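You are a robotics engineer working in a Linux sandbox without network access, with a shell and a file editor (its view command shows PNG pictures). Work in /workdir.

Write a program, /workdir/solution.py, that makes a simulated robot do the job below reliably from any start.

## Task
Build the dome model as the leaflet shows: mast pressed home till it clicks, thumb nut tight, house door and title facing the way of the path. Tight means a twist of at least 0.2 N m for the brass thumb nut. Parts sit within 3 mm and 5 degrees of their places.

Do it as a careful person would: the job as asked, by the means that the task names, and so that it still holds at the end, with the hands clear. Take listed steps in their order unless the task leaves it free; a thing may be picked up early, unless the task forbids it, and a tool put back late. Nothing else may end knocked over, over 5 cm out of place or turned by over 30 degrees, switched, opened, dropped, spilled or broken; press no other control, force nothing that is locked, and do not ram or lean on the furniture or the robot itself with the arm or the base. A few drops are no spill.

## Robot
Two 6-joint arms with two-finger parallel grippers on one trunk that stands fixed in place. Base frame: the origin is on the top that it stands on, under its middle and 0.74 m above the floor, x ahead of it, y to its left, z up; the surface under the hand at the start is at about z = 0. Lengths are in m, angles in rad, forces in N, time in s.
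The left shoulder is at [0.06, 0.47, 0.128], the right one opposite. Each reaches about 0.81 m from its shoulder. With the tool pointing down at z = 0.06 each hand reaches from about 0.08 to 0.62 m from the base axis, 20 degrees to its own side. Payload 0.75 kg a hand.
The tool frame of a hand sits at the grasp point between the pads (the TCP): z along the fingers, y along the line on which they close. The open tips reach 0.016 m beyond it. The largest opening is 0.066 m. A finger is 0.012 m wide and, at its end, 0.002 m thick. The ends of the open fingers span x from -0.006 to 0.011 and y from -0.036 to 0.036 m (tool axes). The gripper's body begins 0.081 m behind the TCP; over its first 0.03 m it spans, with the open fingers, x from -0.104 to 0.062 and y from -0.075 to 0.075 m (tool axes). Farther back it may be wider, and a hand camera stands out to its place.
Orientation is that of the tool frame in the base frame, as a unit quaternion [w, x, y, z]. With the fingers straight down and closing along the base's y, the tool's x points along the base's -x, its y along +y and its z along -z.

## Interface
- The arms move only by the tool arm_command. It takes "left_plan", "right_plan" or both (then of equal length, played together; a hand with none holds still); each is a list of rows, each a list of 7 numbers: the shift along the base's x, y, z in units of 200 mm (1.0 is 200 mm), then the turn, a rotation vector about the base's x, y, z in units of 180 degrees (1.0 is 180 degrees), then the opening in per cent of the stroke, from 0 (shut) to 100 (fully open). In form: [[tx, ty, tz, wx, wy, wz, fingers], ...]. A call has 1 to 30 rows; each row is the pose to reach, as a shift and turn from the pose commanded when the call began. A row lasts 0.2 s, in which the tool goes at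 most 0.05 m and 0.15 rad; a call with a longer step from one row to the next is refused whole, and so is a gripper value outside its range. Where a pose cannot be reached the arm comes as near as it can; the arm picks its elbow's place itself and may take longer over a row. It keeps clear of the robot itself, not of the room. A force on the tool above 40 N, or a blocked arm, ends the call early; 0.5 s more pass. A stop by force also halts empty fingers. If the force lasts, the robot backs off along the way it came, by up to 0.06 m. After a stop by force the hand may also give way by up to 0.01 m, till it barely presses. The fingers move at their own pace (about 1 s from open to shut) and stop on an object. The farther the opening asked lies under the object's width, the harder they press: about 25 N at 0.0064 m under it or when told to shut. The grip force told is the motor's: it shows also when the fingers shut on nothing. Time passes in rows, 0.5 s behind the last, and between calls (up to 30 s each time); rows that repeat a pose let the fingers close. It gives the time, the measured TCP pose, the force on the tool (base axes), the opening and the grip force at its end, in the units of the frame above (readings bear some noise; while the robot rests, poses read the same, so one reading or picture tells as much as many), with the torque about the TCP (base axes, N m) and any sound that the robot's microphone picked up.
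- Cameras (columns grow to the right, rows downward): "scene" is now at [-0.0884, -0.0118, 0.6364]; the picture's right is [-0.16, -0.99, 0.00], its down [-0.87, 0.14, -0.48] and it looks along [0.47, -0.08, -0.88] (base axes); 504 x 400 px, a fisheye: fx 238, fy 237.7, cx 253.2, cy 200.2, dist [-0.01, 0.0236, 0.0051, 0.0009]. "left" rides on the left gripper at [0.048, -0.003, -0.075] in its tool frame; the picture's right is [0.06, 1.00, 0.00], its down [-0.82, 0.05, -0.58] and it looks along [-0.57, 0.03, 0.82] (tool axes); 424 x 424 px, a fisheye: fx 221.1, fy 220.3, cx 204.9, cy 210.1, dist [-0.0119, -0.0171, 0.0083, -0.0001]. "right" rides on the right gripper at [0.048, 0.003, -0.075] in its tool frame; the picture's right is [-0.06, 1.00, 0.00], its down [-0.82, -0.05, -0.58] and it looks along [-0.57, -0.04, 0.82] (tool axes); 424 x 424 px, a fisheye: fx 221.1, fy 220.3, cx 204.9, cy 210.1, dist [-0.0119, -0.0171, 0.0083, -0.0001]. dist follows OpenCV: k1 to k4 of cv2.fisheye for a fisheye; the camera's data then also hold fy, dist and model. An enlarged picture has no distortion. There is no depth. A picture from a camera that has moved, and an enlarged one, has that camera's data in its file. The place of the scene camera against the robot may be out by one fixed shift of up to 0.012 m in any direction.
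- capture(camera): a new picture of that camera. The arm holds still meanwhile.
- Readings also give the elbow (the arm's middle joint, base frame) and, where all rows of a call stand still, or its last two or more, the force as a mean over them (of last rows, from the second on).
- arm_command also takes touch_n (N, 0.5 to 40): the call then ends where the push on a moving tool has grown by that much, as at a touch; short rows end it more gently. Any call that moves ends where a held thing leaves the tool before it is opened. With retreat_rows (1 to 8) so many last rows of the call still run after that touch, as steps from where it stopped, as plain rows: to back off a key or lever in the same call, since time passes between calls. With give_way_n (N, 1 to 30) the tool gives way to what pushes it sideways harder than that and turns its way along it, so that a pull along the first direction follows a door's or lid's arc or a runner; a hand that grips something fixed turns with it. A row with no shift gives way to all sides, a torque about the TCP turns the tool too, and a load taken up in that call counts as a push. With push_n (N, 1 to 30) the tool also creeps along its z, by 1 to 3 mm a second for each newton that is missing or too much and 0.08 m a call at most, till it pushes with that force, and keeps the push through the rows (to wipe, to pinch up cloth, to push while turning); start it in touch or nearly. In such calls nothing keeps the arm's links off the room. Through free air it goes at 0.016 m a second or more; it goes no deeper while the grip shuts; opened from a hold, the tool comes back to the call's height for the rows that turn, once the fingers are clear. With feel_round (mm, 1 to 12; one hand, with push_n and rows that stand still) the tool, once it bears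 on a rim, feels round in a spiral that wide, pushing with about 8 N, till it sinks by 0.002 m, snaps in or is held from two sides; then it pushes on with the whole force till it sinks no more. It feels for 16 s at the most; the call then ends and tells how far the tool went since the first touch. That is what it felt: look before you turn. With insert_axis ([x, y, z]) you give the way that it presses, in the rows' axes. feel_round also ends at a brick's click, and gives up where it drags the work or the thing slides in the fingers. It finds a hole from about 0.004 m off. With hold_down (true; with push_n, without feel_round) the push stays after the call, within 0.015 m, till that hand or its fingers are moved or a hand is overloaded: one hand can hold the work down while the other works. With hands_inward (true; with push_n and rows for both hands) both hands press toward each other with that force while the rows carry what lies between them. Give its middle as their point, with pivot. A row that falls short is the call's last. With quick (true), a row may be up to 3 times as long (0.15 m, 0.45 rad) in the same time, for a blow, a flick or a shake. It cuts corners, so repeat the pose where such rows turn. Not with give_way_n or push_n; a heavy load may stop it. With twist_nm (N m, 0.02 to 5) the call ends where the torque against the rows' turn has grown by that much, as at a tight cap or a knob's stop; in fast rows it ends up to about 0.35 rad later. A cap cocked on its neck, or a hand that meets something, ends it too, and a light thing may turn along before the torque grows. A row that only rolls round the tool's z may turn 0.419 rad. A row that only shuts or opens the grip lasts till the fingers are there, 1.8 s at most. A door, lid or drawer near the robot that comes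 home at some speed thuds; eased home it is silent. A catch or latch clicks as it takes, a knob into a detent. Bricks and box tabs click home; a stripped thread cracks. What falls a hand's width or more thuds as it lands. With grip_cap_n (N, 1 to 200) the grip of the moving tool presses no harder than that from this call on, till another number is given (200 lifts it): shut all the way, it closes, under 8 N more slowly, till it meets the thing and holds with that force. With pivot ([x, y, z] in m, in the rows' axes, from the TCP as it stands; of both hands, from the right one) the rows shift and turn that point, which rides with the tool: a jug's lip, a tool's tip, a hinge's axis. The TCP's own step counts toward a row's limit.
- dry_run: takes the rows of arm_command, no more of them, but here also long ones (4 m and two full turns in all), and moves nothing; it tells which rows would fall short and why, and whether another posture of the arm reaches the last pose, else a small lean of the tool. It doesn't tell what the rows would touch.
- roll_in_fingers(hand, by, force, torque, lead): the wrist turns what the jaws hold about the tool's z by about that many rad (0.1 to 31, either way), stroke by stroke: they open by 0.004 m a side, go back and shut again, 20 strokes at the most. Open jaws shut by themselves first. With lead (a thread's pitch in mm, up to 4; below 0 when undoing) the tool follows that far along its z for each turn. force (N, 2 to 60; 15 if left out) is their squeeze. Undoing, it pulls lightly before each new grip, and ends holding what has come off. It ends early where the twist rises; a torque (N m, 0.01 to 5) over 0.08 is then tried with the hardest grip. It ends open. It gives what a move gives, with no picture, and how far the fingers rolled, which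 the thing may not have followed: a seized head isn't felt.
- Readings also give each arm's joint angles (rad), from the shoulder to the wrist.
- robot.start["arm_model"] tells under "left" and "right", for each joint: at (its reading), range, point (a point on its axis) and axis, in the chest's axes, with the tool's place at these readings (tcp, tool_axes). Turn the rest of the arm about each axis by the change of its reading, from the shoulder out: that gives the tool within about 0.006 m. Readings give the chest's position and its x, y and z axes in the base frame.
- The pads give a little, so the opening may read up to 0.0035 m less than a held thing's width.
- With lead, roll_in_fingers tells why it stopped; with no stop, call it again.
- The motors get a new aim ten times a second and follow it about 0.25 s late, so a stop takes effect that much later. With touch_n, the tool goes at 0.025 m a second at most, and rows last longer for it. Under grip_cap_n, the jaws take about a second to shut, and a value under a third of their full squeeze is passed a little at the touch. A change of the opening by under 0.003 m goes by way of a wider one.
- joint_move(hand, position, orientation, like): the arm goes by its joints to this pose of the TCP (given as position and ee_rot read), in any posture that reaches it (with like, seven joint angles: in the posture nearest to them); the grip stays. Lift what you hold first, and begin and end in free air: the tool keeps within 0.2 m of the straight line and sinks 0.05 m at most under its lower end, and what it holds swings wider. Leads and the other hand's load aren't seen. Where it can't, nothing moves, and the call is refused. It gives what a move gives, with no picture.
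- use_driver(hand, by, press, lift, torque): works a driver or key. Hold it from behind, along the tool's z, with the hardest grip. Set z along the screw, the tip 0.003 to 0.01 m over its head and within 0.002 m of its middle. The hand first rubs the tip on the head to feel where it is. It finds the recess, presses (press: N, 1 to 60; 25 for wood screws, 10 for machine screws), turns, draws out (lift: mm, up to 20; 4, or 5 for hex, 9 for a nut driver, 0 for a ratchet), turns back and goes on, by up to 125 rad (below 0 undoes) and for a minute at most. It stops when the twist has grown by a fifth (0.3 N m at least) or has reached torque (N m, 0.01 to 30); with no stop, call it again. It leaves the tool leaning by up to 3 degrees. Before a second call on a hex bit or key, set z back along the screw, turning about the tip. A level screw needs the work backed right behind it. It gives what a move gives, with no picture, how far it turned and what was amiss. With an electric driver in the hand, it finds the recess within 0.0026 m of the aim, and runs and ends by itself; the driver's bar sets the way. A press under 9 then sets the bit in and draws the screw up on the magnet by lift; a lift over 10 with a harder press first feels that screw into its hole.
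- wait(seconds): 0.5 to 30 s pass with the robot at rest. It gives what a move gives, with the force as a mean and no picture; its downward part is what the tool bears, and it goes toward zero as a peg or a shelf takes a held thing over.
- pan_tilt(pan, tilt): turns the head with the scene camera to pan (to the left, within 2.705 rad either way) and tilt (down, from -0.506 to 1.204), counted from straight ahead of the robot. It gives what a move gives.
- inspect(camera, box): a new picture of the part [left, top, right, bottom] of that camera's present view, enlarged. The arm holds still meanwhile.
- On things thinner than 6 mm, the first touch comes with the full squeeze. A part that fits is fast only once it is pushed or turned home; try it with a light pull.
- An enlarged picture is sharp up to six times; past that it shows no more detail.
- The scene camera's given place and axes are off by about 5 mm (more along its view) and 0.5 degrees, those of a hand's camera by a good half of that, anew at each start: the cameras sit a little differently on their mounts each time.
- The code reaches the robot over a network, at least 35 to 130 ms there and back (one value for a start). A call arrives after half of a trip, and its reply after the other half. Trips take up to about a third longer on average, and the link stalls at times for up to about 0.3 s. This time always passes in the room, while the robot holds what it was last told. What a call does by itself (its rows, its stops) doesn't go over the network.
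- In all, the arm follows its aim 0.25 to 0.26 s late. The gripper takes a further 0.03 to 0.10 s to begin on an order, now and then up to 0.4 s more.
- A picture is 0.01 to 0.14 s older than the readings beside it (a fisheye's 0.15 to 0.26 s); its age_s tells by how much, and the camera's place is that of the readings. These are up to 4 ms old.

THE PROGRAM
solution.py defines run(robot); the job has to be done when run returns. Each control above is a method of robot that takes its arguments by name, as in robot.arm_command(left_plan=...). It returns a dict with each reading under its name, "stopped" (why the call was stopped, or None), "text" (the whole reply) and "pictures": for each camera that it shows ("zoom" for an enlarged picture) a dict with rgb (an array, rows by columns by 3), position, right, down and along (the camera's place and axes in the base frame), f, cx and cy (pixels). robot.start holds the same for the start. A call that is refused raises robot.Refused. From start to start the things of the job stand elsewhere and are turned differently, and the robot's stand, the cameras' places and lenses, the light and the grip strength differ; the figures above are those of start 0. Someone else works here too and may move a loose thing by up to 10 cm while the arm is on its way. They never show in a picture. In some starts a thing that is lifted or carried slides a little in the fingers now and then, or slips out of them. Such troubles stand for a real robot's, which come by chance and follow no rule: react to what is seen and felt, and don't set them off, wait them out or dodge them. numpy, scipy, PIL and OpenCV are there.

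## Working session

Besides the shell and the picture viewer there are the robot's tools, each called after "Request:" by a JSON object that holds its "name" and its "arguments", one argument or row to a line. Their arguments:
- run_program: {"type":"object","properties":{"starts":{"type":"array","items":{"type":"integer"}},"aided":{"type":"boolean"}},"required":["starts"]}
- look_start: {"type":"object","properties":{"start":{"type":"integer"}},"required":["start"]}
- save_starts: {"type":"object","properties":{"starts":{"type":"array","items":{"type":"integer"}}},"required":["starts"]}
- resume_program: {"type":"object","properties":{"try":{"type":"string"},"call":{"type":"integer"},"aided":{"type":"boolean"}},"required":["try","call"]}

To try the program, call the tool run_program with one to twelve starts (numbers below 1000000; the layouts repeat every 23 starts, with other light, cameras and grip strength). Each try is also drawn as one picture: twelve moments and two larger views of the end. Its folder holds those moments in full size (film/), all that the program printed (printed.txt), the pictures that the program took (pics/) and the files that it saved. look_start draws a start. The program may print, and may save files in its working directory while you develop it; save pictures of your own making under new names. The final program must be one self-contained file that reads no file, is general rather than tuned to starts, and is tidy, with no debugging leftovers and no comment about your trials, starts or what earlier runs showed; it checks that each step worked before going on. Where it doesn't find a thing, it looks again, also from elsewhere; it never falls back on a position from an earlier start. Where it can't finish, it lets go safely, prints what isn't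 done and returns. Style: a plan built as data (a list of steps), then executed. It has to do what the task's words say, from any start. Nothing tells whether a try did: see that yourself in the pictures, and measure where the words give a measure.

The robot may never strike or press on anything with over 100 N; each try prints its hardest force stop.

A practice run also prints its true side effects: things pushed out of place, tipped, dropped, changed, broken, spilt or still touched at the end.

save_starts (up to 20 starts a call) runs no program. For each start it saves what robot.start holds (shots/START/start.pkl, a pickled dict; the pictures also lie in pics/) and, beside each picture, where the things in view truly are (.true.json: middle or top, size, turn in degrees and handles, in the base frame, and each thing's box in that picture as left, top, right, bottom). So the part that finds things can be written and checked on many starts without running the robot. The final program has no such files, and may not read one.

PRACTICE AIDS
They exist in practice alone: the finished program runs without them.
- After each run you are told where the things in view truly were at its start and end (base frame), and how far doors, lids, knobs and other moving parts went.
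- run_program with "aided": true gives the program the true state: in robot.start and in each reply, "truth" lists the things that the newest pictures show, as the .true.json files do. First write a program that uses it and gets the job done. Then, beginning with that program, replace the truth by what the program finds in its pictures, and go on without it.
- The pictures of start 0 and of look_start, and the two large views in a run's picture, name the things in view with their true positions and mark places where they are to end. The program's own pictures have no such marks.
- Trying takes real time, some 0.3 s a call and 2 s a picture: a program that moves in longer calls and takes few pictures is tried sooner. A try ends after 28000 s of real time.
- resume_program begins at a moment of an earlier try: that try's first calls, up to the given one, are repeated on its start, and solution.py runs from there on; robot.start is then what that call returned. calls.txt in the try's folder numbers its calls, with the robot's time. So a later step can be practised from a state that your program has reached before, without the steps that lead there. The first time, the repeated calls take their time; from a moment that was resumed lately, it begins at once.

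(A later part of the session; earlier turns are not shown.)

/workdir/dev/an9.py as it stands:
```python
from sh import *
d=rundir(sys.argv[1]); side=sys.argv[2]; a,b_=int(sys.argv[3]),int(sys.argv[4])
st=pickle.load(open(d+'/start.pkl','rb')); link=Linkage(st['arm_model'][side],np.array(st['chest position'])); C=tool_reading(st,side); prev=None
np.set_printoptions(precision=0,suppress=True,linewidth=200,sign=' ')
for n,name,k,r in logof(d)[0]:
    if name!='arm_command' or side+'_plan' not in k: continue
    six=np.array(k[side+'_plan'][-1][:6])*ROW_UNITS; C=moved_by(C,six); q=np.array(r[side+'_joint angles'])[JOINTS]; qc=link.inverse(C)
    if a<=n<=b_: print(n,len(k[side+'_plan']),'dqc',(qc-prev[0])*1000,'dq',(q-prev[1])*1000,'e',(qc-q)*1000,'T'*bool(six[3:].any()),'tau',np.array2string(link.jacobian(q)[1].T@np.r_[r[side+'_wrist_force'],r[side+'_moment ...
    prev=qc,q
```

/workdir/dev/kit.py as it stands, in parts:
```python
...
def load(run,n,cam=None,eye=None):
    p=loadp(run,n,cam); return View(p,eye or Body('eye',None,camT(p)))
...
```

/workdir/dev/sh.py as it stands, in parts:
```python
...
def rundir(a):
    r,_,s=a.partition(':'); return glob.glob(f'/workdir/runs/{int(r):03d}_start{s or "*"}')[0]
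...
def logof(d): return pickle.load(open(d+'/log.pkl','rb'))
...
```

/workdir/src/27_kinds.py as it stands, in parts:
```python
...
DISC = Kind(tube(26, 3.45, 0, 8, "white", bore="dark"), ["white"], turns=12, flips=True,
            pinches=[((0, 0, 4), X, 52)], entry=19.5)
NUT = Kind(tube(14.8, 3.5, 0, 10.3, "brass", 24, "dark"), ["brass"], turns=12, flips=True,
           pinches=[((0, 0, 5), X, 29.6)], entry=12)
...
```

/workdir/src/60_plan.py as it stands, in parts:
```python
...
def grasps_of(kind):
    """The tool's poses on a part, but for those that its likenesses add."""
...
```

```bash
cd /workdir; python dev/tr.py 19:0 338 341 -v; python dev/tr.py 19:0 505 512 -v | head -8; python dev/tr.py 19:11 218 232 -v | grep -v fit; cd dev; python an9.py 19:11 right 220 230 | sed 's/\.\([] ]\)/\1/g;s/tau.*//'; python an9.py 19:0 right 338 340| sed 's/\.\([] ]\)/\1/g;s/tau.*//';  python an9.py 19:0 right 510 512| sed 's/\.\([] ]\)/\1/g;s/tau.*//'; python - <<'E'
from sh import *
d=rundir('19:0'); L=logof(d)[0]
for x in L:
    if x[0] in(339,340,510,511,512): print(x[0],len(x[2].get('right_plan',[])),x[3]['right_joint angles'],x[3]['right_position'],x[3]['time'])
print(pickle.load(open(d+'/start.pkl','rb'))['arm_model']['right']['range'])
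print(len(grasps_of(NUT)),len(grasps_of(DISC))); print(logof(rundir('19:11'))[2]['nut'])
E
grep 'find nut' ../runs/019_start11/trace.txt
```

```text
== 019_start0
338 shut rib 4 5.4 [-0. -0.2 0. -0.6 0.2 -0.4]
339 plan rib 4 0.71 [(0, 'r', 412, 45), (1, 'r', 412, 44)]
340 TROUBLE the right arm fell short

== 019_start0
505 creep 8.1 [0.1 0.2 -0. ] 1.3 [2.6, 6.2, 1.2]
506 creep 4.8 [0.5 -0. -0.1] 0.8 [3.8, 7.4, 0.7]
507 creep 1.4 [0.1 -0. -0. ] 0.1 [4.7, 8.3, 0.9]
508 creep 0.2 [0.4 0.2 -0.1] 0.4 [3.0, 7.7, 1.4]
509 shut rib 5 5.3 [-0.8 0. 0.2 -0.9 0.2 -1. ]
510 plan rib 5 0.16 [(0, 'r', 412, 11), (1, 'r', 412, 11)]
511 >> arm_command right hand out of reach, approached as far as the arm can: row 23 (row 23: joint 5 at its end (1 is at the shoulder); short by 0.006 m and 0.052 rad)
== 019_start11
218 line 3.0 [-1.6 2.1 -0. -2.1 1.3 -0. ] [0.4 -0.2 0.1] T
219 line -0.0 [1.1 -1.1 0. 1.2 -0.9 0. ] [-0. -0.1 -0.2] 
220 line 0.2 [-1.2 0.4 -0. -0.7 0.7 -0. ] [-0.1 0.1 -0.2] 
221 line -0.8 [0.1 -0. 0. 0.4 0.3 0. ] [-0.1 0. -0.2] 
222 creep 16.4 [-0.5 -0.7 -0. -0.2 -0.4 -0. ] 0.7 [0.1, 0.9, 1.8]
223 creep 12.9 [0.3 0.1 0. 0.6 0.2 0. ] 0.1 [1.7, 0.0, 3.2]
224 creep 10.4 [-0.3 -0.4 -0. -0.1 -0.3 -0. ] 0.6 [0.7, 0.1, 1.3]
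225 creep 7.5 [0.1 -0.1 0. 0.4 0.2 0. ] 0.5 [1.7, 1.3, 2.7]
226 creep 3.8 [-0.4 -0.3 -0. -0.2 -0.2 -0. ] 0.0 [0.6, 0.4, 2.7]
227 creep 1.3 [-0.1 -0.2 -0. 0.1 0.1 0. ] 0.5 [0.7, 0.8, 1.8]
228 creep -0.4 [-0.3 -0.4 -0. -0.1 -0.1 -0. ] 1.6 [0.5, -0.9, 5.7]
229 creep -0.6 [-0.8 -1.3 -0. -0.3 -0.3 -0. ] 4.1 [2.1, -1.4, 10.6]
230 creep -0.3 [-1.5 -2.2 -0. -0.6 -0.7 -0. ] 6.6 [0.4, -2.4, 13.7]

220 10 dqc [-4  1 -1  0  2 -3] dq [-5  0 -3  0  1 -6] e [ 14  -2  28   1 -51  -8]  
221 10 dqc [ 3 -1  2  0 -2  2] dq [ 4  0  7  2 -3  0] e [ 13  -3  23  -0 -50  -6]  
222 1 dqc [ 0  4  5  2 -8 -5] dq [ 0  5  1  2 -7 -3] e [ 13  -4  27  -0 -51  -8]  
223 1 dqc [-0  3  7  2 -8 -5] dq [  0   0  11   1 -11  -5] e [ 13  -1  23   1 -48  -8]  
224 1 dqc [-0  4  5  2 -8 -5] dq [ 0  6  0  2 -5 -4] e [ 13  -3  28   2 -51  -9]  
225 1 dqc [-0  3  7  3 -8 -5] dq [  0   1  10   4 -10  -7] e [ 13  -1  25   0 -50  -8]  
226 1 dqc [ 0  4  5  3 -8 -5] dq [ 0  6  4  1 -7 -5] e [ 13  -3  26   2 -51  -8]  
227 1 dqc [ 0  3  6  3 -8 -5] dq [  0   1   8   4 -11  -5] e [ 13  -1  24   1 -48  -8]  
228 1 dqc [ 0  4  6  3 -8 -5] dq [ 0  2  4  2 -5 -4] e [ 13   1  26   1 -51 -10]  
229 1 dqc [ 0  4  6  3 -8 -5] dq [-2  0  3  5 -5 -7] e [ 15   4  29  -1 -55  -8]  
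230 1 dqc [-0  3  7  3 -8 -6] dq [ 0 -2  2  5 -5 -5] e [ 15   9  34  -3 -58  -9]  
338 3 dqc [ 0  0  0  0  0  0] dq [  2   5 -11  -6  10   8] e [ 13  -0  -9 -39 -27  36]  
339 8 dqc [ -2 -20 -93 -21  94  28] dq [  1   0 -85 -28  82  35] e [ 11 -20 -17 -32 -15  29] T 
340 15 dqc [  296  -799  1137 -1141   157  1841] dq [  301  -843  1127 -1164   131  1849] e [ 6 24 -6 -8 11 22] T 
510 11 dqc [   0   -1 -180    1  172    5] dq [   0   -2 -166    1  166    7] e [  8  -4 -20  -8   5   5] T 
511 30 dqc [ -108  -264  -452  -159   284 -3180] dq [  -82  -254  -518   -89   398 -2475] e [ -18  -14   46  -79 -109 -700] T 
512 11 dqc [  49  487   63  -34 -400  -63] dq [  40  422  190  -47 -459  -82] e [  -9   52  -81  -66  -51 -680] T 
339 8 [1.237, 0.836, 0.0, 0.761, 0.244, 0.834, -0.379] [0.2534, 0.1964, 0.1294] 391.1
340 15 [1.538, -0.007, 0.0, 1.888, -0.92, 0.965, 1.47] [0.2046, -0.0541, 0.207] 394.8
510 11 [1.159, 0.483, 0.0, 1.038, 0.038, 1.787, 0.717] [0.2367, -0.047, 0.1837] 571.3
511 30 [1.077, 0.229, 0.0, 0.52, -0.051, 2.185, -1.758] [0.2438, -0.1468, 0.4308] 578.2
512 11 [1.117, 0.651, 0.0, 0.71, -0.098, 1.726, -1.84] [0.3106, 0.0006, 0.1947] 581.0
[[-3.05433, 3.05433], [-1.81514, 1.22173], [0.0, 0.0], [0.03491, 3.10669], [-3.05433, 3.05433], [-1.8326, 2.19911], [-3.05433, 3.05433]]
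38 38
(array([[ 0.96, -0.26,  0.11,  0.15],
       [ 0.27,  0.96, -0.06, -0.32],
       [-0.09,  0.08,  0.99, -0.  ],
       [ 0.  ,  0.  ,  0.  ,  1.  ]]), np.True_)
[16 9s] find nut [ 147.4 -314.6    3.6] 12 [-0.  0.  1.] 0.84/0.75
```

```bash
cd /workdir && ls && wc -l src/*.py dev/*.py && cat src/0*.py src/10_geometry.py src/20_shapes.py
```

```text
__pycache__
dev
pics
runs
shots
solution.py
src
start0
v
   118 src/10_geometry.py
    90 src/20_shapes.py
   117 src/25_parts.py
    62 src/27_kinds.py
   255 src/30_fit.py
   118 src/35_find.py
    79 src/40_kinematics.py
   189 src/45_arm.py
   181 src/50_rig.py
   239 src/60_plan.py
   194 src/70_work.py
    18 src/80_steps.py
    19 dev/an1.py
    17 dev/an2.py
    11 dev/an3.py
    21 dev/an4.py
    28 dev/an5.py
     8 dev/an6.py
    16 dev/an7.py
    13 dev/an8.py
     9 dev/an9.py
    71 dev/base0.py
    81 dev/base1.py
    15 dev/base2.py
    27 dev/c_board.py
    21 dev/c_finger.py
    25 dev/c_finger2.py
    14 dev/c_finger3.py
    32 dev/c_parts.py
    34 dev/c_parts2.py
    68 dev/c_rack.py
    32 dev/debug.py
    21 dev/e1.py
    21 dev/e2.py
    19 dev/e3.py
    16 dev/e4.py
    14 dev/e5.py
    10 dev/e6.py
    10 dev/e7.py
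    98 dev/kit.py
    16 dev/mont.py
    22 dev/ortho.py
    30 dev/sh.py
    14 dev/t1.py
     9 dev/t2.py
    10 dev/t3.py
    13 dev/t4.py
    15 dev/t5.py
    31 dev/t6.py
    38 dev/t7.py
    17 dev/t8.py
    30 dev/tr.py
  2676 total
import collections
import functools
import itertools
import operator

import cv2
import numpy as np
from scipy.linalg import block_diag
from scipy.spatial import cKDTree
from scipy.spatial.transform import Rotation

MM = 0.001
DEG = np.pi / 180
X, Y, UP = np.eye(3)
FIRST = operator.itemgetter(0)


# ---------------------------------------------------------------- geometry

def rot(vector):
    return cv2.Rodrigues(np.asarray(vector, float))[0]


def rotvec(R):
    return Rotation.from_matrix(R[:3, :3]).as_rotvec()


def squared_up(axes):
    """The rotation whose columns are nearest to these three axes."""
    u, _, v = np.linalg.svd(np.array(axes, float).T)
    return u @ v


def cross(a, b):
    return np.array([a[1] * b[2] - a[2] * b[1], a[2] * b[0] - a[0] * b[2], a[0] * b[1] - a[1] * b[0]])


def pose(R=None, t=(0, 0, 0)):
    T = np.eye(4)
    T[:3, 3] = t
    if R is not None:
        T[:3, :3] = R[:3, :3]
    return T


def shift(x=0.0, y=0.0, z=0.0):
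    return pose(None, (x, y, z))


def turn_x(angle):
    return pose(rot((angle, 0, 0)))


def turn_y(angle):
    return pose(rot((0, angle, 0)))


def turn_z(angle):
    return pose(rot((0, 0, angle)))


def inv(T):
    return pose(T[:3, :3].T, -T[:3, :3].T @ T[:3, 3])


def apply(T, points):
    return np.asarray(points, float) @ T[:3, :3].T + T[:3, 3]


def nudge(six):
    """The pose of a shift (first three numbers) and a rotation vector (last three)."""
    return pose(rot(six[3:]), six[:3])


def six_of(T):
    return np.r_[T[:3, 3], rotvec(T)]


def norm(v):
    return float(np.linalg.norm(v))


def unit(v):
    v = np.asarray(v, float)
    return v / np.maximum(np.linalg.norm(v, axis=-1, keepdims=True), 1e-12)


def wrap(angle, period=2 * np.pi):
    return (angle + period / 2) % period - period / 2


def heading(v):
    return float(np.arctan2(v[1], v[0]))


def angle_between(a, b):
    return float(np.arctan2(norm(cross(a, b)), np.dot(a, b)))


def swing(a, b):
    """The smallest rotation that takes direction a to direction b."""
    return rot(unit(cross(a, b)) * angle_between(a, b))


def spread(xy, z, tilt, yaw):
    """The covariance of a pose in its own axes, from standard deviations in mm and degrees."""
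    return np.diag([xy * MM, xy * MM, z * MM, tilt * DEG, tilt * DEG, yaw * DEG]) ** 2


def spread_about(T, cov):
    """The covariance of a body's pose in its own axes, from that of a frame which is at T on the body."""
    R = T[:3, :3]
    carry = np.block([[R, np.cross(T[:3, 3], R.T).T], [np.zeros((3, 3)), R]])
    return carry @ cov @ carry.T


def ball(centre, radius):
    return centre + radius * np.vstack([np.eye(3), -np.eye(3)])


# ---------------------------------------------------------------- shapes (all sizes in mm)

PAINT = {
    "table": (118, 121, 119), "lawn": (98, 122, 66), "sand": (196, 183, 150), "pine": (228, 186, 125),
    "orange": (236, 126, 58), "grey": (122, 122, 124), "ply": (205, 155, 92), "burnt": (128, 88, 62),
    "walnut": (132, 78, 50), "steel": (235, 235, 232), "white": (225, 224, 212), "brass": (100, 75, 28),
    "teal": (50, 122, 117), "yellow": (190, 160, 40), "roof": (180, 96, 70), "dark": (34, 34, 36),
    "navy": (50, 54, 84), "green": (66, 130, 68), "red": (190, 62, 48), "black": (30, 29, 27),
}


class Shape:
    """A surface of flat convex faces, each a pair of corner points and paint."""

    def __init__(self, faces):
        tris, paints, found = [], [], {}
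        for corners, paint in faces:
            corners = np.asarray(corners, float) * MM
            normal = unit(np.cross(corners, np.roll(corners, -1, 0)).sum(0))
            for i in range(1, len(corners) - 1):
                tris.append(corners[[0, i, i + 1]])
                paints.append(PAINT[paint])
            for a, b in zip(corners, np.roll(corners, -1, 0)):
                key = frozenset((tuple(np.round(a, 7)), tuple(np.round(b, 7))))
                if len(key) == 2:
                    found.setdefault(key, (a, b, []))[2].append((corners.mean(0), normal, paint))
        self.tris, self.paints = np.array(tris), np.array(paints, float)
        edges = list(found.values())
        self.ends = np.array([(a, b) for a, b, _ in edges])
        self.wings = np.array([(f[0][0], f[-1][0]) for _, _, f in edges])
        self.sharp = np.array([len(f) != 2 or f[0][2] != f[1][2] or abs(f[0][1] @ f[1][1]) < 0.87
                               for _, _, f in edges])
        self.points = np.unique(np.round(self.tris.reshape(-1, 3), 5), axis=0)

    @functools.cache
    def cloud(self, spacing=3 * MM):
        """Points all over the surface, about that far apart."""
        points = []
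        for a, b, c in self.tris:
            steps = [np.linspace(0, 1, int(length / spacing * 1.5) + 2) for length in (max(norm(b - a), norm(c - a)), norm(c - b))]
            s, t = (grid.reshape(-1, 1) for grid in np.meshgrid(*steps))
            points.append(a + s * (b - a + t * (c - b)))
        points = np.concatenate([self.points, *points])
        return points[np.unique(np.round(points / spacing), axis=0, return_index=True)[1]]


def rectangle(width, depth, z):
    return np.array([(-1, -1, 0), (1, -1, 0), (1, 1, 0), (-1, 1, 0)]) * (width / 2, depth / 2, 0) + (0, 0, z)


def circle(radius, z, sides=32):
    a = np.arange(sides) * 2 * np.pi / sides
    return np.c_[radius * np.cos(a), radius * np.sin(a), np.full(sides, z)]


def loft(rings, paint, capped=True):
    """The faces that join a row of rings; paint is one name, or one for each band."""
    paints = [paint] * (len(rings) - 1) if isinstance(paint, str) else paint
    faces = [(rings[0], paints[0]), (rings[-1], paints[-1])] if capped else []
    for low, high, band in zip(rings, rings[1:], paints):
        faces += [([low[i - 1], low[i], high[i], high[i - 1]], band) for i in range(len(low))]
    return faces


def block(width, depth, low, high, paint):
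    return loft([rectangle(width, depth, low), rectangle(width, depth, high)], paint)


def tube(outer, inner, low, high, paint, sides=32, bore=None):
    rings = [circle(r, z, sides) for r, z in ((outer, low), (outer, high), (inner, high), (inner, low), (outer, low))]
    return loft(rings, [paint, paint, bore or paint, paint], capped=False)


def slab(width, depth, low, high, bevel, paint):
    """A block whose upper and lower edges are bevelled."""
    sizes = ((bevel, low), (0, low + bevel), (0, high - bevel), (bevel, high))
    return loft([rectangle(width - 2 * e, depth - 2 * e, z) for e, z in sizes], paint)


def pocket(width, depth, wall, height, flare, lead, paint):
    """Four walls round a rectangular hole whose mouth widens by flare over the depth lead."""
    sizes = ((wall, 0), (wall, height), (flare, height), (0, height - lead), (0, 0))
    return loft([rectangle(width + 2 * e, depth + 2 * e, z) for e, z in sizes], paint, capped=False)


def put(faces, x=0.0, y=0.0, z=0.0, yaw=0.0):
    T = shift(x, y, z) @ turn_z(yaw * DEG)
    return [(apply(T, corners), paint) for corners, paint in faces]cat: 'src/0*.py': No such file or directory
```

```bash
cd /workdir && cat src/25_parts.py src/27_kinds.py
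```

```text
RIB_RADIUS, RIB_ANGLES = 105.0, 22.5 + 45.0 * np.arange(8)
HOUSE_AT, TITLE_AT = (0.0, -50.0), (106.0, -119.0)
RED_TREE_AT, GREEN_TREES_AT = (-126.0, -111.0), ((-126.0, 111.0), (126.0, 111.0))
RACK_ROW, HOLDER_TITLE_AT = 34.0 * (np.arange(8) - 3.5), (0.0, -60.0)


def board_faces():
    """The origin is in the middle of the lawn; the path runs toward -y."""
    faces = slab(300, 269.7, -18, 0, 1.5, "pine")
    faces += [(rectangle(293.7, 263.4, 0.02), "lawn"), (circle(91.3, 0.06, 64), "sand")]
    faces += put([(rectangle(17, 51.7, 0.04), "sand")], -8.1, -105.85)
    for angle in RIB_ANGLES:
        faces += put(put(pocket(14.8, 6.8, 3.55, 12, 1.2, 3, "orange"), RIB_RADIUS), yaw=angle)
    faces += pocket(14.6, 14.6, 4.05, 16, 1.3, 3, "orange")
    faces += put(pocket(45, 37, 3.2, 6, 1.1, 2.5, "grey"), *HOUSE_AT)
    faces += put(pocket(61, 5, 3.2, 8, 1.0, 2.5, "grey"), *TITLE_AT)
    for place in (RED_TREE_AT, *GREEN_TREES_AT):
        faces += put(tube(10.05, 4.25, 0, 13, "grey", 24, "dark"), *place)
    return faces


def rack_faces():
    """The origin is in the middle of the row of pockets for the ribs' feet; their heads lie toward -x."""
    faces = put(slab(112.6, 273.5, -8, 0, 1, "pine"), -39) + put(slab(10, 272, 108.5, 118, 0.8, "pine"), -83.3)
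    for y in (-130.3, 130.3):
        faces += put(block(10, 10, 0, 108.5, "pine"), -83.3, y)
    for y in RACK_ROW:
        faces += put(pocket(14.9, 6.6, 3.25, 10, 1.2, 3, "grey"), 0, y)
        for side in (-5.7, 5.7):
            faces += put(block(9.9, 4.1, 118, 123.75, "grey"), -83.3, y + side)
    return faces


def holder_faces():
    """The origin is under the mast."""
    faces = put(slab(72, 280, -8, 0, 1, "pine"), 0, 60) + pocket(14.8, 14.8, 3.27, 15, 1.2, 3, "grey")
    faces += put(pocket(61.3, 5.2, 3.2, 9, 1, 2.5, "grey"), *HOLDER_TITLE_AT)
    for y in (60, 120, 180):
        faces += put(tube(9.85, 4.3, 0, 12, "grey", 24, "dark"), 0, y)
    return faces


def house_faces():
    """The door is in the wall toward -y."""
    gables = [np.array([(x, -18, 32), (x, 18, 32), (x, 0, 46)]) for x in (-22, 22)]
    faces = block(44, 36, 0, 32, "yellow") + loft(gables, "roof")
    return faces + put(block(9, 1, 7.1, 24.2, "dark"), -9, -18) + put(block(11, 1, 15.1, 24.2, "dark"), 9, -18)


def mast_faces():
    stud = loft([circle(3, 128, 16), circle(3, 150, 16), circle(2, 151, 16)], "steel")
    return block(14, 14, 0, 112.8, "walnut") + block(9, 9, 112.8, 128, "walnut")[1:] + stud


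def hub_faces():
    def tooth(slot, z):
        sin, cos = np.sin(22.5 * DEG), np.cos(22.5 * DEG)
        (x0, y0), (x1, y1) = ((r * cos + slot * sin, r * sin - slot * cos) for r in (12.45, 27.6))
        return np.array([(x0, y0, z), (x1, y1, z), (28, 0, z), (x1, -y1, z), (x0, -y0, z)])

    faces = loft([circle(28, 0), circle(28, 5)], "orange") + pocket(10, 10, 5, 18.5, 0.01, 1, "orange")
    for k in range(8):
        faces += put(loft([tooth(3.4, 5), tooth(3.4, 14.8), tooth(4.6, 18.5)], "orange")[1:], yaw=45 * k)
    return faces


def rib_faces():
    """The origin is under the foot; x points out of the dome."""
    outer = [(7, 0), (7, 22), (5, 41), (1, 56), (-4.45, 69), (-13.4, 84.8), (-26.7, 100.4), (-41, 112.4), (-56, 121),
             (-72, 127.3), (-90, 131.1)]
    inner = [(-7, 0), (-7.3, 22), (-8.8, 38), (-12.5, 52), (-17.1, 63), (-23.9, 75), (-37, 91), (-49, 100.7),
             (-62, 108.4), (-74.5, 113.5), (-74.5, 118)]
    ledge, chin = (-13.4, 100.4), (-90, 118)
    pieces = [[inner[i], outer[i], outer[i + 1], inner[i + 1]] for i in range(10)]
    pieces += [[outer[5], ledge, outer[6]], [inner[10], outer[10], chin]]
    rim = outer[:6] + [ledge] + outer[6:] + [chin] + inner[::-1]
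    faces = [([(x, y, z) for x, z in piece], "ply") for piece in pieces for y in (-3, 3)]
    return faces + loft([[(x, y, z) for x, z in rim] for y in (-3, 3)], "burnt", capped=False)


def title_faces():
    """The print is on the face toward -y."""
    sheet = [(x, -2.03, z) for x, z in ((-28, 11), (28, 11), (28, 33), (-28, 33))]
    return block(60, 4, 0, 34, "white") + [(sheet, "navy")]


def tree_faces(paint):
    trunk = loft([circle(3, 0, 16), circle(3.8, 1, 16), circle(3.8, 33, 16)], "burnt")
    crown = ((7, 33), (16, 38), (18, 44.3), (18, 58.3), (14, 69), (5, 76))
    return trunk + loft([circle(r, z, 9) for r, z in crown], paint)


# Cuts through a finger, in the tool's axes: z, least x, greatest x, inner y, outer y (y from the pad outward).
FINGER_CUTS = np.array([(-80, -20.5, 23.5, 7, 24), (-62, -23.8, 29.7, 7, 22), (-54, -25.7, 31.9, 6.6, 21.5),
                        (-47, -23.5, 25.9, 5.9, 22), (-43, -22.2, 21.8, 5.5, 23.1), (-33, -18.8, 18.1, 4.8, 23),
                        (16, -2, 8, 0.3, 1.7)])


def finger_faces(side):
    return loft([[(x0, side * y0, z), (x1, side * y0, z), (x1, side * y1, z), (x0, side * y1, z)]
                 for z, x0, x1, y0, y1 in FINGER_CUTS], "black")


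def palm_faces():
    """The rail of the fingers, the two cameras and the wrist, in the tool's axes."""
    boxes = ((-36, 26, 152, -108, -80), (26, 62, 24, -100, -70), (-113, -30, 44, -145, -90), (-35, 35, 64, -235, -108))
    return [face for x0, x1, depth, low, high in boxes for face in put(block(x1 - x0, depth, low, high, "black"), (x0 + x1) / 2)]


def stand_faces(shoulders):
    """The robot's post and the feet of its arms."""
    faces = loft([circle(r, z, 12) for r, z in ((52, 0), (52, 20), (24, 25), (24, 560))], "black")
    for x, y, _ in shoulders:
        faces += put(loft([circle(r, z, 12) for r, z in ((90, 0), (90, 75), (65, 80), (65, 160))], "black"), x / MM, y / MM)
    return faces


class Kind:
    """What is known of one kind of thing, in its own axes and in mm.

    keys: the paints to search for. ups: the directions that may point up when it lies at rest; it may be set down
    with the first of them up. turns: how often it looks the same in one turn about z; flips: whether it does so
    upside down. pinches: the ways to hold it, best first, each a point, the closing direction and the width.
    marks: the points that must meet their places as it goes in; entry: how far above its seat that begins.
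    """

    def __init__(self, faces, keys, ups=(UP,), turns=1, flips=False, pinches=(), marks=((0, 0, 0),), entry=0):
        self.shape, self.keys, self.turns = Shape(faces), keys, turns
        points = self.shape.points
        low, high = points.min(0), points.max(0)
        self.middle = (low + high) / 2
        self.radius = np.linalg.norm(points - self.middle, axis=1).max()
        self.rests = [self._resting(up) for up in ups]
        self.height = max(apply(rest, points)[:, 2].max() for rest in self.rests)
        sides = [np.eye(4)] + [shift(z=high[2]) @ turn_x(np.pi)] * flips
        self.likes = [turn_z(2 * np.pi * k / turns) @ side for k in range(turns) for side in sides]
        self.pinches = [(np.array(point) * MM, unit(axis), width * MM) for point, axis, width in pinches]
        self.marks, self.entry = np.array(marks) * MM, entry * MM

    def _resting(self, up):
        """The pose in which it lies on the level z = 0 with its middle over the origin."""
        T = turn_x(np.pi) if up[2] == -1 else pose(swing(up, UP))
        return shift(*-apply(T, self.middle)[:2], -apply(T, self.shape.points)[:, 2].min()) @ T

    def yaws(self, rest, step):
        """Turns about the upright, that many degrees apart, in which it looks different as it lies thus."""
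        if self is LEAFLET:
            return np.arange(-24, 25, 4) * DEG
        return np.arange(0, 360 / (self.turns if abs(rest[2, 2]) > 0.99 else 1) - 1, step) * DEG


def leaflet_faces():
    return loft([apply(turn_y(32 * DEG), rectangle(1, 426, z)) for z in np.linspace(0, 302, 11)], "white")


BOARD = Kind(board_faces(), ["lawn", "sand"])
RACK = Kind(rack_faces(), ["pine", "burnt"])
HOLDER = Kind(holder_faces(), ["pine", "walnut"])
LEAFLET = Kind(leaflet_faces(), ["white"])
HOUSE = Kind(house_faces(), ["roof", "yellow"], (UP, X, -X, Y, -Y),
             pinches=[((0, 0, 21), X, 44), ((0, 0, 21), Y, 36)], marks=rectangle(44, 36, 0), entry=6)
MAST = Kind(mast_faces(), ["walnut"], (X, UP), 4, pinches=[((0, 0, z), X, 14) for z in (95, 65, 35)], entry=16)
HUB = Kind(hub_faces(), ["orange"], (UP, -UP), 4, pinches=[((0, 0, 10), X, 56), ((0, 0, 10), X + Y, 56)], entry=38)
RIB = Kind(rib_faces(), ["ply"], (Y, -Y),
           pinches=[((x, 0, z), Y, 6) for x, z in ((-21, 90), (-41, 104), (-8, 60), (-62, 116), (0, 35))]
           + [((-2, 0, 39), (1, 0, 0.16), 14), ((-46, 0, 106.5), (0.63, 0, 0.78), 14)],
           marks=[(0, 0, 0), (-82, 0, 118)], entry=13.5)
DISC = Kind(tube(26, 3.45, 0, 8, "white", bore="dark"), ["white"], turns=12, flips=True,
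            pinches=[((0, 0, 4), X, 52)], entry=19.5)
NUT = Kind(tube(14.8, 3.5, 0, 10.3, "brass", 24, "dark"), ["brass"], turns=12, flips=True,
           pinches=[((0, 0, 5), X, 29.6)], entry=12)
RING = Kind(tube(90, 80, 0, 10, "teal", 64), ["teal"], turns=16, flips=True,
            pinches=[((85, 0, 5), X, 10)], marks=circle(85, 0, 4), entry=10)
TITLE = Kind(title_faces(), ["white", "navy"], (UP, Y, -Y),
             pinches=[((0, 0, 24), Y, 4), ((0, 0, 20), X, 60)], marks=[(-30, 0, 0), (30, 0, 0)], entry=8)
RED_TREE, GREEN_TREE = (Kind(tree_faces(paint), [paint], (X, UP, -UP), 9, pinches=[((0, 0, 51), Y, 35)], entry=13)
                        for paint in ("red", "green"))
```

```bash
cd /workdir && cat src/40_kinematics.py src/45_arm.py
```

```text
# ---------------------------------------------------------------- the arms

JOINTS = [0, 1, 3, 4, 5, 6]


def angle_about(axis, a, b):
    """The turn about the axis that takes direction a nearest to direction b."""
    return np.arctan2(np.cross(a, b) @ axis, (a * b).sum(-1) - (a @ axis) * (b @ axis))


def turns_about(axis, angles):
    K, angles = np.cross(np.eye(3), axis), np.asarray(angles)[..., None, None]
    return np.eye(3) + np.sin(angles) * K + (1 - np.cos(angles)) * (K @ K)


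def gap_between(here, there):
    """The shift and the turn from one pose to another, in base axes."""
    return np.r_[there[:3, 3] - here[:3, 3], rotvec(there[:3, :3] @ here[:3, :3].T)]


def moved_by(T, six):
    return pose(rot(six[3:]) @ T[:3, :3], T[:3, 3] + six[:3])


def tool_reading(reply, side):
    w, x, y, z = reply[side + "_ee_rot"]
    return pose(Rotation.from_quat([x, y, z, w]).as_matrix(), reply[side + "_position"])


def camera_reading(picture):
    return pose(squared_up([picture["right"], picture["down"], picture["along"]]), picture["position"])


class Linkage:
    """The kinematics of one arm, in the base frame."""

    def __init__(self, model, chest):
        self.limits = np.array(model["range"])[JOINTS]
        self.points, self.axes = np.array(model["point"])[JOINTS] + chest, unit(np.array(model["axis"])[JOINTS])
        self.tool = pose(squared_up(model["tool_axes"]), np.array(model["tcp"]) + chest)
        tool, self.points, axes = self.frames(-np.array(model["at"])[JOINTS])
        # With all joints at zero the arm stands upright in one plane; this takes the rounding out of the model.
        self.points[:, 1], self.points[2:, 0] = self.points[1, 1], self.points[2, 0]
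        self.axes, self.tool = np.round(axes), pose(np.round(tool), (*self.points[2, :2], tool[2, 3]))
        self.shoulder = self.points[1]
        self.wrist = apply(inv(self.tool), self.points[4])

    def frames(self, q):
        """The tool's pose, and each joint's point and axis."""
        R, t, points, axes = np.eye(3), np.zeros(3), np.empty((6, 3)), np.empty((6, 3))
        for i, (point, axis) in enumerate(zip(self.points, self.axes)):
            points[i], axes[i] = R @ point + t, R @ axis
            R = R @ rot(axis * q[i])
            t = points[i] - R @ point
        return pose(R, t) @ self.tool, points, axes

    def forward(self, q):
        return self.frames(q)[0]

    def jacobian(self, q):
        T, points, axes = self.frames(q)
        return T, np.c_[np.cross(axes, T[:3, 3] - points), axes].T

    def inverse(self, goals):
        """The joint angles, elbow up and wrist bent down, for one pose or an array of them; NaN where too far."""
        axes, upper, lower = self.axes, self.points[2] - self.shoulder, self.points[4] - self.points[2]
        span = goals[..., :3, :3] @ self.wrist + goals[..., :3, 3] - self.shoulder
        bend = ((span ** 2).sum(-1) - upper @ upper - lower @ lower) / (2 * norm(upper) * norm(lower))
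        waist = angle_about(axes[0], cross(axes[1], UP), span)
        elbow = np.arccos(np.where(np.abs(bend) < 1, bend, np.nan)) - angle_about(axes[2], upper, lower)
        R = turns_about(axes[0], -waist)
        shoulder = angle_about(axes[1], upper + turns_about(axes[2], elbow) @ lower, (R @ span[..., None])[..., 0])
        rest = turns_about(axes[2], -elbow) @ turns_about(axes[1], -shoulder) @ R @ goals[..., :3, :3] @ self.tool[:3, :3].T
        pitch = np.arccos(np.clip(rest @ axes[5] @ axes[5], -1, 1))
        roll = angle_about(axes[3], turns_about(axes[4], pitch) @ axes[5], rest @ axes[5])
        spin = angle_about(axes[5], axes[4], turns_about(axes[4], -pitch) @ turns_about(axes[3], -roll) @ rest @ axes[4])
        return np.stack([waist, shoulder, elbow, roll, pitch, spin], -1)


STROKE = 66 * MM
PAD = np.array([2.8, 0, 11]) * MM
FINGERS, PALM = {side: Shape(finger_faces(side)) for side in (1, -1)}, Shape(palm_faces())
ROW_UNITS = np.array([0.2, 0.2, 0.2, np.pi, np.pi, np.pi])
PLAY = spread(0.8, 0.5, 0.3, 0.15)
SLACK = np.array([0, 16, 15, 0, 6, 0]) * 1e-3
RUN_UP = (0, 0.25, 0.5, 0.7, 0.84, 0.94, 1)


class Trouble(Exception):
    """A step went wrong in a way that looking again and trying afresh may mend."""


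class Camera:
    def __init__(self, rig, name, hand=None):
        picture = rig.robot.start["pictures"][name]
        self.rig, self.name, self.eye = rig, name, Body(name + " camera", T=camera_reading(picture))
        if hand:
            self.eye.T, self.eye.parent = inv(tool_reading(rig.robot.start, name)) @ self.eye.T, hand
        self.lens = View(picture, self.eye)

    def whole(self):
        return View(self.rig.call("capture", camera=self.name)["pictures"][self.name], self.eye)

    def close_up(self, points):
        """An enlarged picture of these points, or None if they are out of view."""
        pixels, size = self.lens.pixels(points), self.lens.size
        middle = (pixels.min(0) + pixels.max(0)) / 2
        if not self.lens.inside(middle, 10):
            return None
        half = np.clip(np.ptp(pixels, axis=0).max() / 2, size[0] / 12, 130)
        middle = np.clip(middle, half, size - half)
        box = [int(x) for x in (*(middle - half), *(middle + half))]
        return View(self.rig.call("inspect", camera=self.name, box=box)["pictures"]["zoom"], self.eye)


class Arm:
    """One arm: where its hand truly is, and how to bring it to a pose in spite of soft, sticky joints.

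    The true pose differs from the reading by a shift of the base, an offset in each joint and some play in the
    hand. These fifteen errors are learnt from the pictures.
    """

    def __init__(self, rig, side):
        start = rig.robot.start
        self.rig, self.side = rig, side
        self.link = Linkage(start["arm_model"][side], np.array(start["chest position"]))
        self.hand = Body(side + " hand", PALM)
        self.fingers = {s: Body("finger", shape, parent=self.hand) for s, shape in FINGERS.items()}
        self.camera = Camera(rig, side, self.hand)
        self.errors = np.zeros(15)
        self.cov = block_diag(np.diag([10, 10, 3]) ** 2 * MM ** 2, np.diag([1.5, 1, 1, 3, 2, 3]) ** 2 * DEG ** 2, PLAY)
        self.opening, self.held, self.grasp = STROKE, None, None
        self.read(start)

    def read(self, reply):
        """Takes the readings; the tool's position is told more finely than the joints, so it refines them."""
        q = np.array(reply[self.side + "_joint angles"])[JOINTS]
        T, J = self.link.jacobian(q)
        miss = reply[self.side + "_position"] - T[:3, 3]
        self.q = q + J[:3].T @ np.linalg.solve(J[:3] @ J[:3].T + 0.01 * np.eye(3), miss)
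        self.gap = reply[self.side + "_finger_gap"]
        self.hand.T = self.pose_at(self.q)
        for side, finger in self.fingers.items():
            finger.T = shift(0, side * self.gap / 2)

    def pose_at(self, q):
        return shift(*self.errors[:3]) @ self.link.forward(q + self.errors[3:9]) @ nudge(self.errors[9:])

    def angles_for(self, T):
        """The joint readings at which the hand is truly at this pose, or at each of these."""
        return self.link.inverse(shift(*-self.errors[:3]) @ T @ inv(nudge(self.errors[9:]))) - self.errors[3:9]

    def _slopes(self):
        T, J = self.link.jacobian(self.q + self.errors[3:9])
        return np.c_[block_diag(T[:3, :3].T, T[:3, :3].T) @ np.c_[np.eye(6, 3), J], np.eye(6)]

    def doubt(self):
        slopes = self._slopes()
        return slopes @ self.cov @ slopes.T

    def learn(self, left):
        """Takes in the hand's pose as a fit has set it; left is the covariance that the fit leaves."""
        seen, before = self.hand.T, self.doubt()
        gain = self.cov @ self._slopes().T @ np.linalg.inv(before)
        self.errors += gain @ six_of(inv(self.pose_at(self.q)) @ seen)
        self.errors[9:] = six_of(nudge(self.errors[9:]) @ inv(self.pose_at(self.q)) @ seen)
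        self.cov -= gain @ (before - left) @ gain.T
        self.cov[9:, 9:] += 0.3 * PLAY

    def forget_play(self):
        self.errors[9:] = 0
        self.cov = block_diag(self.cov[:9, :9] + np.diag([0.3 * MM] * 3 + [0.05 * DEG] * 6) ** 2, PLAY)
        self.hand.T = self.pose_at(self.q)

    def send(self, shifts):
        """One call with a row for each of these shifts and turns, which count from the present aim."""
        rows = [[*(six / ROW_UNITS).tolist(), 100 * self.opening / STROKE] for six in shifts]
        reply = self.rig.call("arm_command", **{self.side + "_plan": rows})
        if reply["stopped"]:
            raise Trouble(f"the {self.side} arm was stopped: {reply['stopped']}")
        return reply

    def follow(self, path, rest=0):
        """Moves through these joint angles and then holds still for some rows."""
        poses = [self.link.forward(q) for q in [self.q, *path, *[path[-1]] * rest]]
        for first in range(0, len(poses) - 1, 30):
            self.send([gap_between(poses[first], T) for T in poses[first + 1:first + 31]])
        if norm(gap_between(self.link.forward(self.q), poses[-1])[:3]) > 0.025:
            raise Trouble(f"the {self.side} arm fell short")

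    def sweep(self, corners, stride=0.035, turn=0.12):
        """Joint angles along straight lines through these, near enough to each other to be rows."""
        path = []
        for q0, q1 in zip(corners, corners[1:]):
            poses = [self.link.forward(q) for q in np.linspace(q0, q1, 7)]
            gaps = 6 * np.linalg.norm([gap_between(a, b).reshape(2, 3) for a, b in zip(poses, poses[1:])], axis=2)
            path += list(np.linspace(q0, q1, int((gaps / (stride, turn)).max()) + 2)[1:])
        return path

    def move(self, goal, stride=0.012, rest=0):
        """Goes to the pose along a straight line."""
        gap = gap_between(self.hand.T, goal)
        count = int(max(norm(gap[:3]) / stride, norm(gap[3:]) / 0.06)) + 1
        path = self.angles_for(np.array([moved_by(self.hand.T, gap * (i + 1) / count) for i in range(count)]))
        if not (path[:, 2].min() > 0.29 and np.abs(np.diff([self.q, *path], axis=0)).max() < 0.6):
            raise Trouble(f"the {self.side} arm cannot reach along a straight line")
        self.follow(path, rest)

    def rates(self, by, turn=(0, 0, 0)):
        """The changes of the joints for a small true shift and turn of the hand."""
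        return np.linalg.solve(self.link.jacobian(self.q + self.errors[3:9])[1], np.r_[by, turn])

    def aim(self, by, turn=(0, 0, 0)):
        """The row for a small true shift and turn; the joints follow a row with no turn in it most evenly."""
        return self.link.jacobian(self.q)[1] @ self.rates(by, turn) * np.repeat([1, norm(turn) > 0], 3)

    def slide(self, by):
        count = int(norm(by) / 0.006) + 1
        self.send(np.linspace(0, self.aim(by), count + 1)[1:])

    def withdraw(self, by, came):
        """Moves by so much after it came in that direction; first the joints that reverse take up their slack."""
        slack = self.link.jacobian(self.q)[1] @ (SLACK * (np.sign(self.rates(by)) - np.sign(self.rates(came))) / 2)
        self.send(slack + np.linspace(0, 1, int(norm(by) / 0.006) + 3)[:, None] ** 1.5 * self.aim(by))

    def misses(self, goal, points, way):
        """From these points of the hand to where the goal puts them: how far along the way, and each one's rest."""
        misses = apply(goal, points) - apply(self.hand.T, points)
        return misses.mean(0) @ way, misses - np.outer(misses @ way, way)

    def line_up(self, goal, points, way, within, turn_within=1.2 * DEG):
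        """Brings these points of the hand onto their lines along the way, at about the goal.

        Friction holds each joint back by the same amount whenever it comes from the same side. So the hand takes
        the same short run-up again and again, each time aimed by what it missed before.
        """
        travel = self.rates(way * 20 * MM)[:3]
        travel = np.where(travel < -2e-3, -1, 1) * np.maximum(np.abs(travel), (0.022, 0, 0.028))
        _, joints, axes = self.link.frames(self.q)
        run_up = np.r_[travel @ np.cross(axes[:3], joints[4] - joints[:3]), 0, 0, 0]
        for attempt in range(9):
            (ahead, aside), turn = self.misses(goal, points, way), gap_between(self.hand.T, goal)[3:]
            ease, worst = 1 + max(0, attempt - 2) / 5, np.linalg.norm(aside, axis=1).max()
            askew = norm(turn) > turn_within * ease or np.linalg.norm(aside - aside.mean(0), axis=1).max() > 0.7 * within * ease
            trace("   line", round(ahead / MM, 1), aside.ravel() / MM, turn / DEG, "T" * bool(askew))
            if attempt and worst < within * ease and not askew:
                return
            turn *= askew and (attempt > 0 or norm(turn) > 2 * DEG)
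            by = aside.mean(0) + (ahead - 3 * MM * (attempt == 0)) * way - cross(turn, self.hand.T[:3, :3] @ np.mean(points, 0))
            top = self.aim(by, turn) - run_up
            self.send([*np.linspace(0, top, int(norm(top[:3]) / 0.01) + 2)[1:], *(top + share * run_up for share in RUN_UP)])

    def creep(self, goal, points, way, beyond=0.0):
        """Goes along the way in small steps to the goal, or so far beyond, unless it is held up; returns what lacks."""
        (ahead, aside), lead = self.misses(goal, points, way), 0.0
        while lead < 4.5 * MM and ahead + beyond > 0.8 * MM:
            step = min(3 * MM, ahead + beyond)
            self.slide(step * way + np.clip(0.5 * aside.mean(0), -0.12 * step, 0.12 * step))
            before, (ahead, aside) = ahead, self.misses(goal, points, way)
            lead = max(0.0, 0.8 * lead + max(step, 1.5 * MM) - (before - ahead))
            trace("   creep", round(ahead / MM, 1), aside.ravel() / MM, round(lead / MM, 1), self.rig.robot.last[self.side + "_wrist_force"])
        return ahead

    def open_to(self, gap):
        self.opening = float(np.clip(gap, 0, STROKE))
        self.send([np.zeros(6)] * 3)
```

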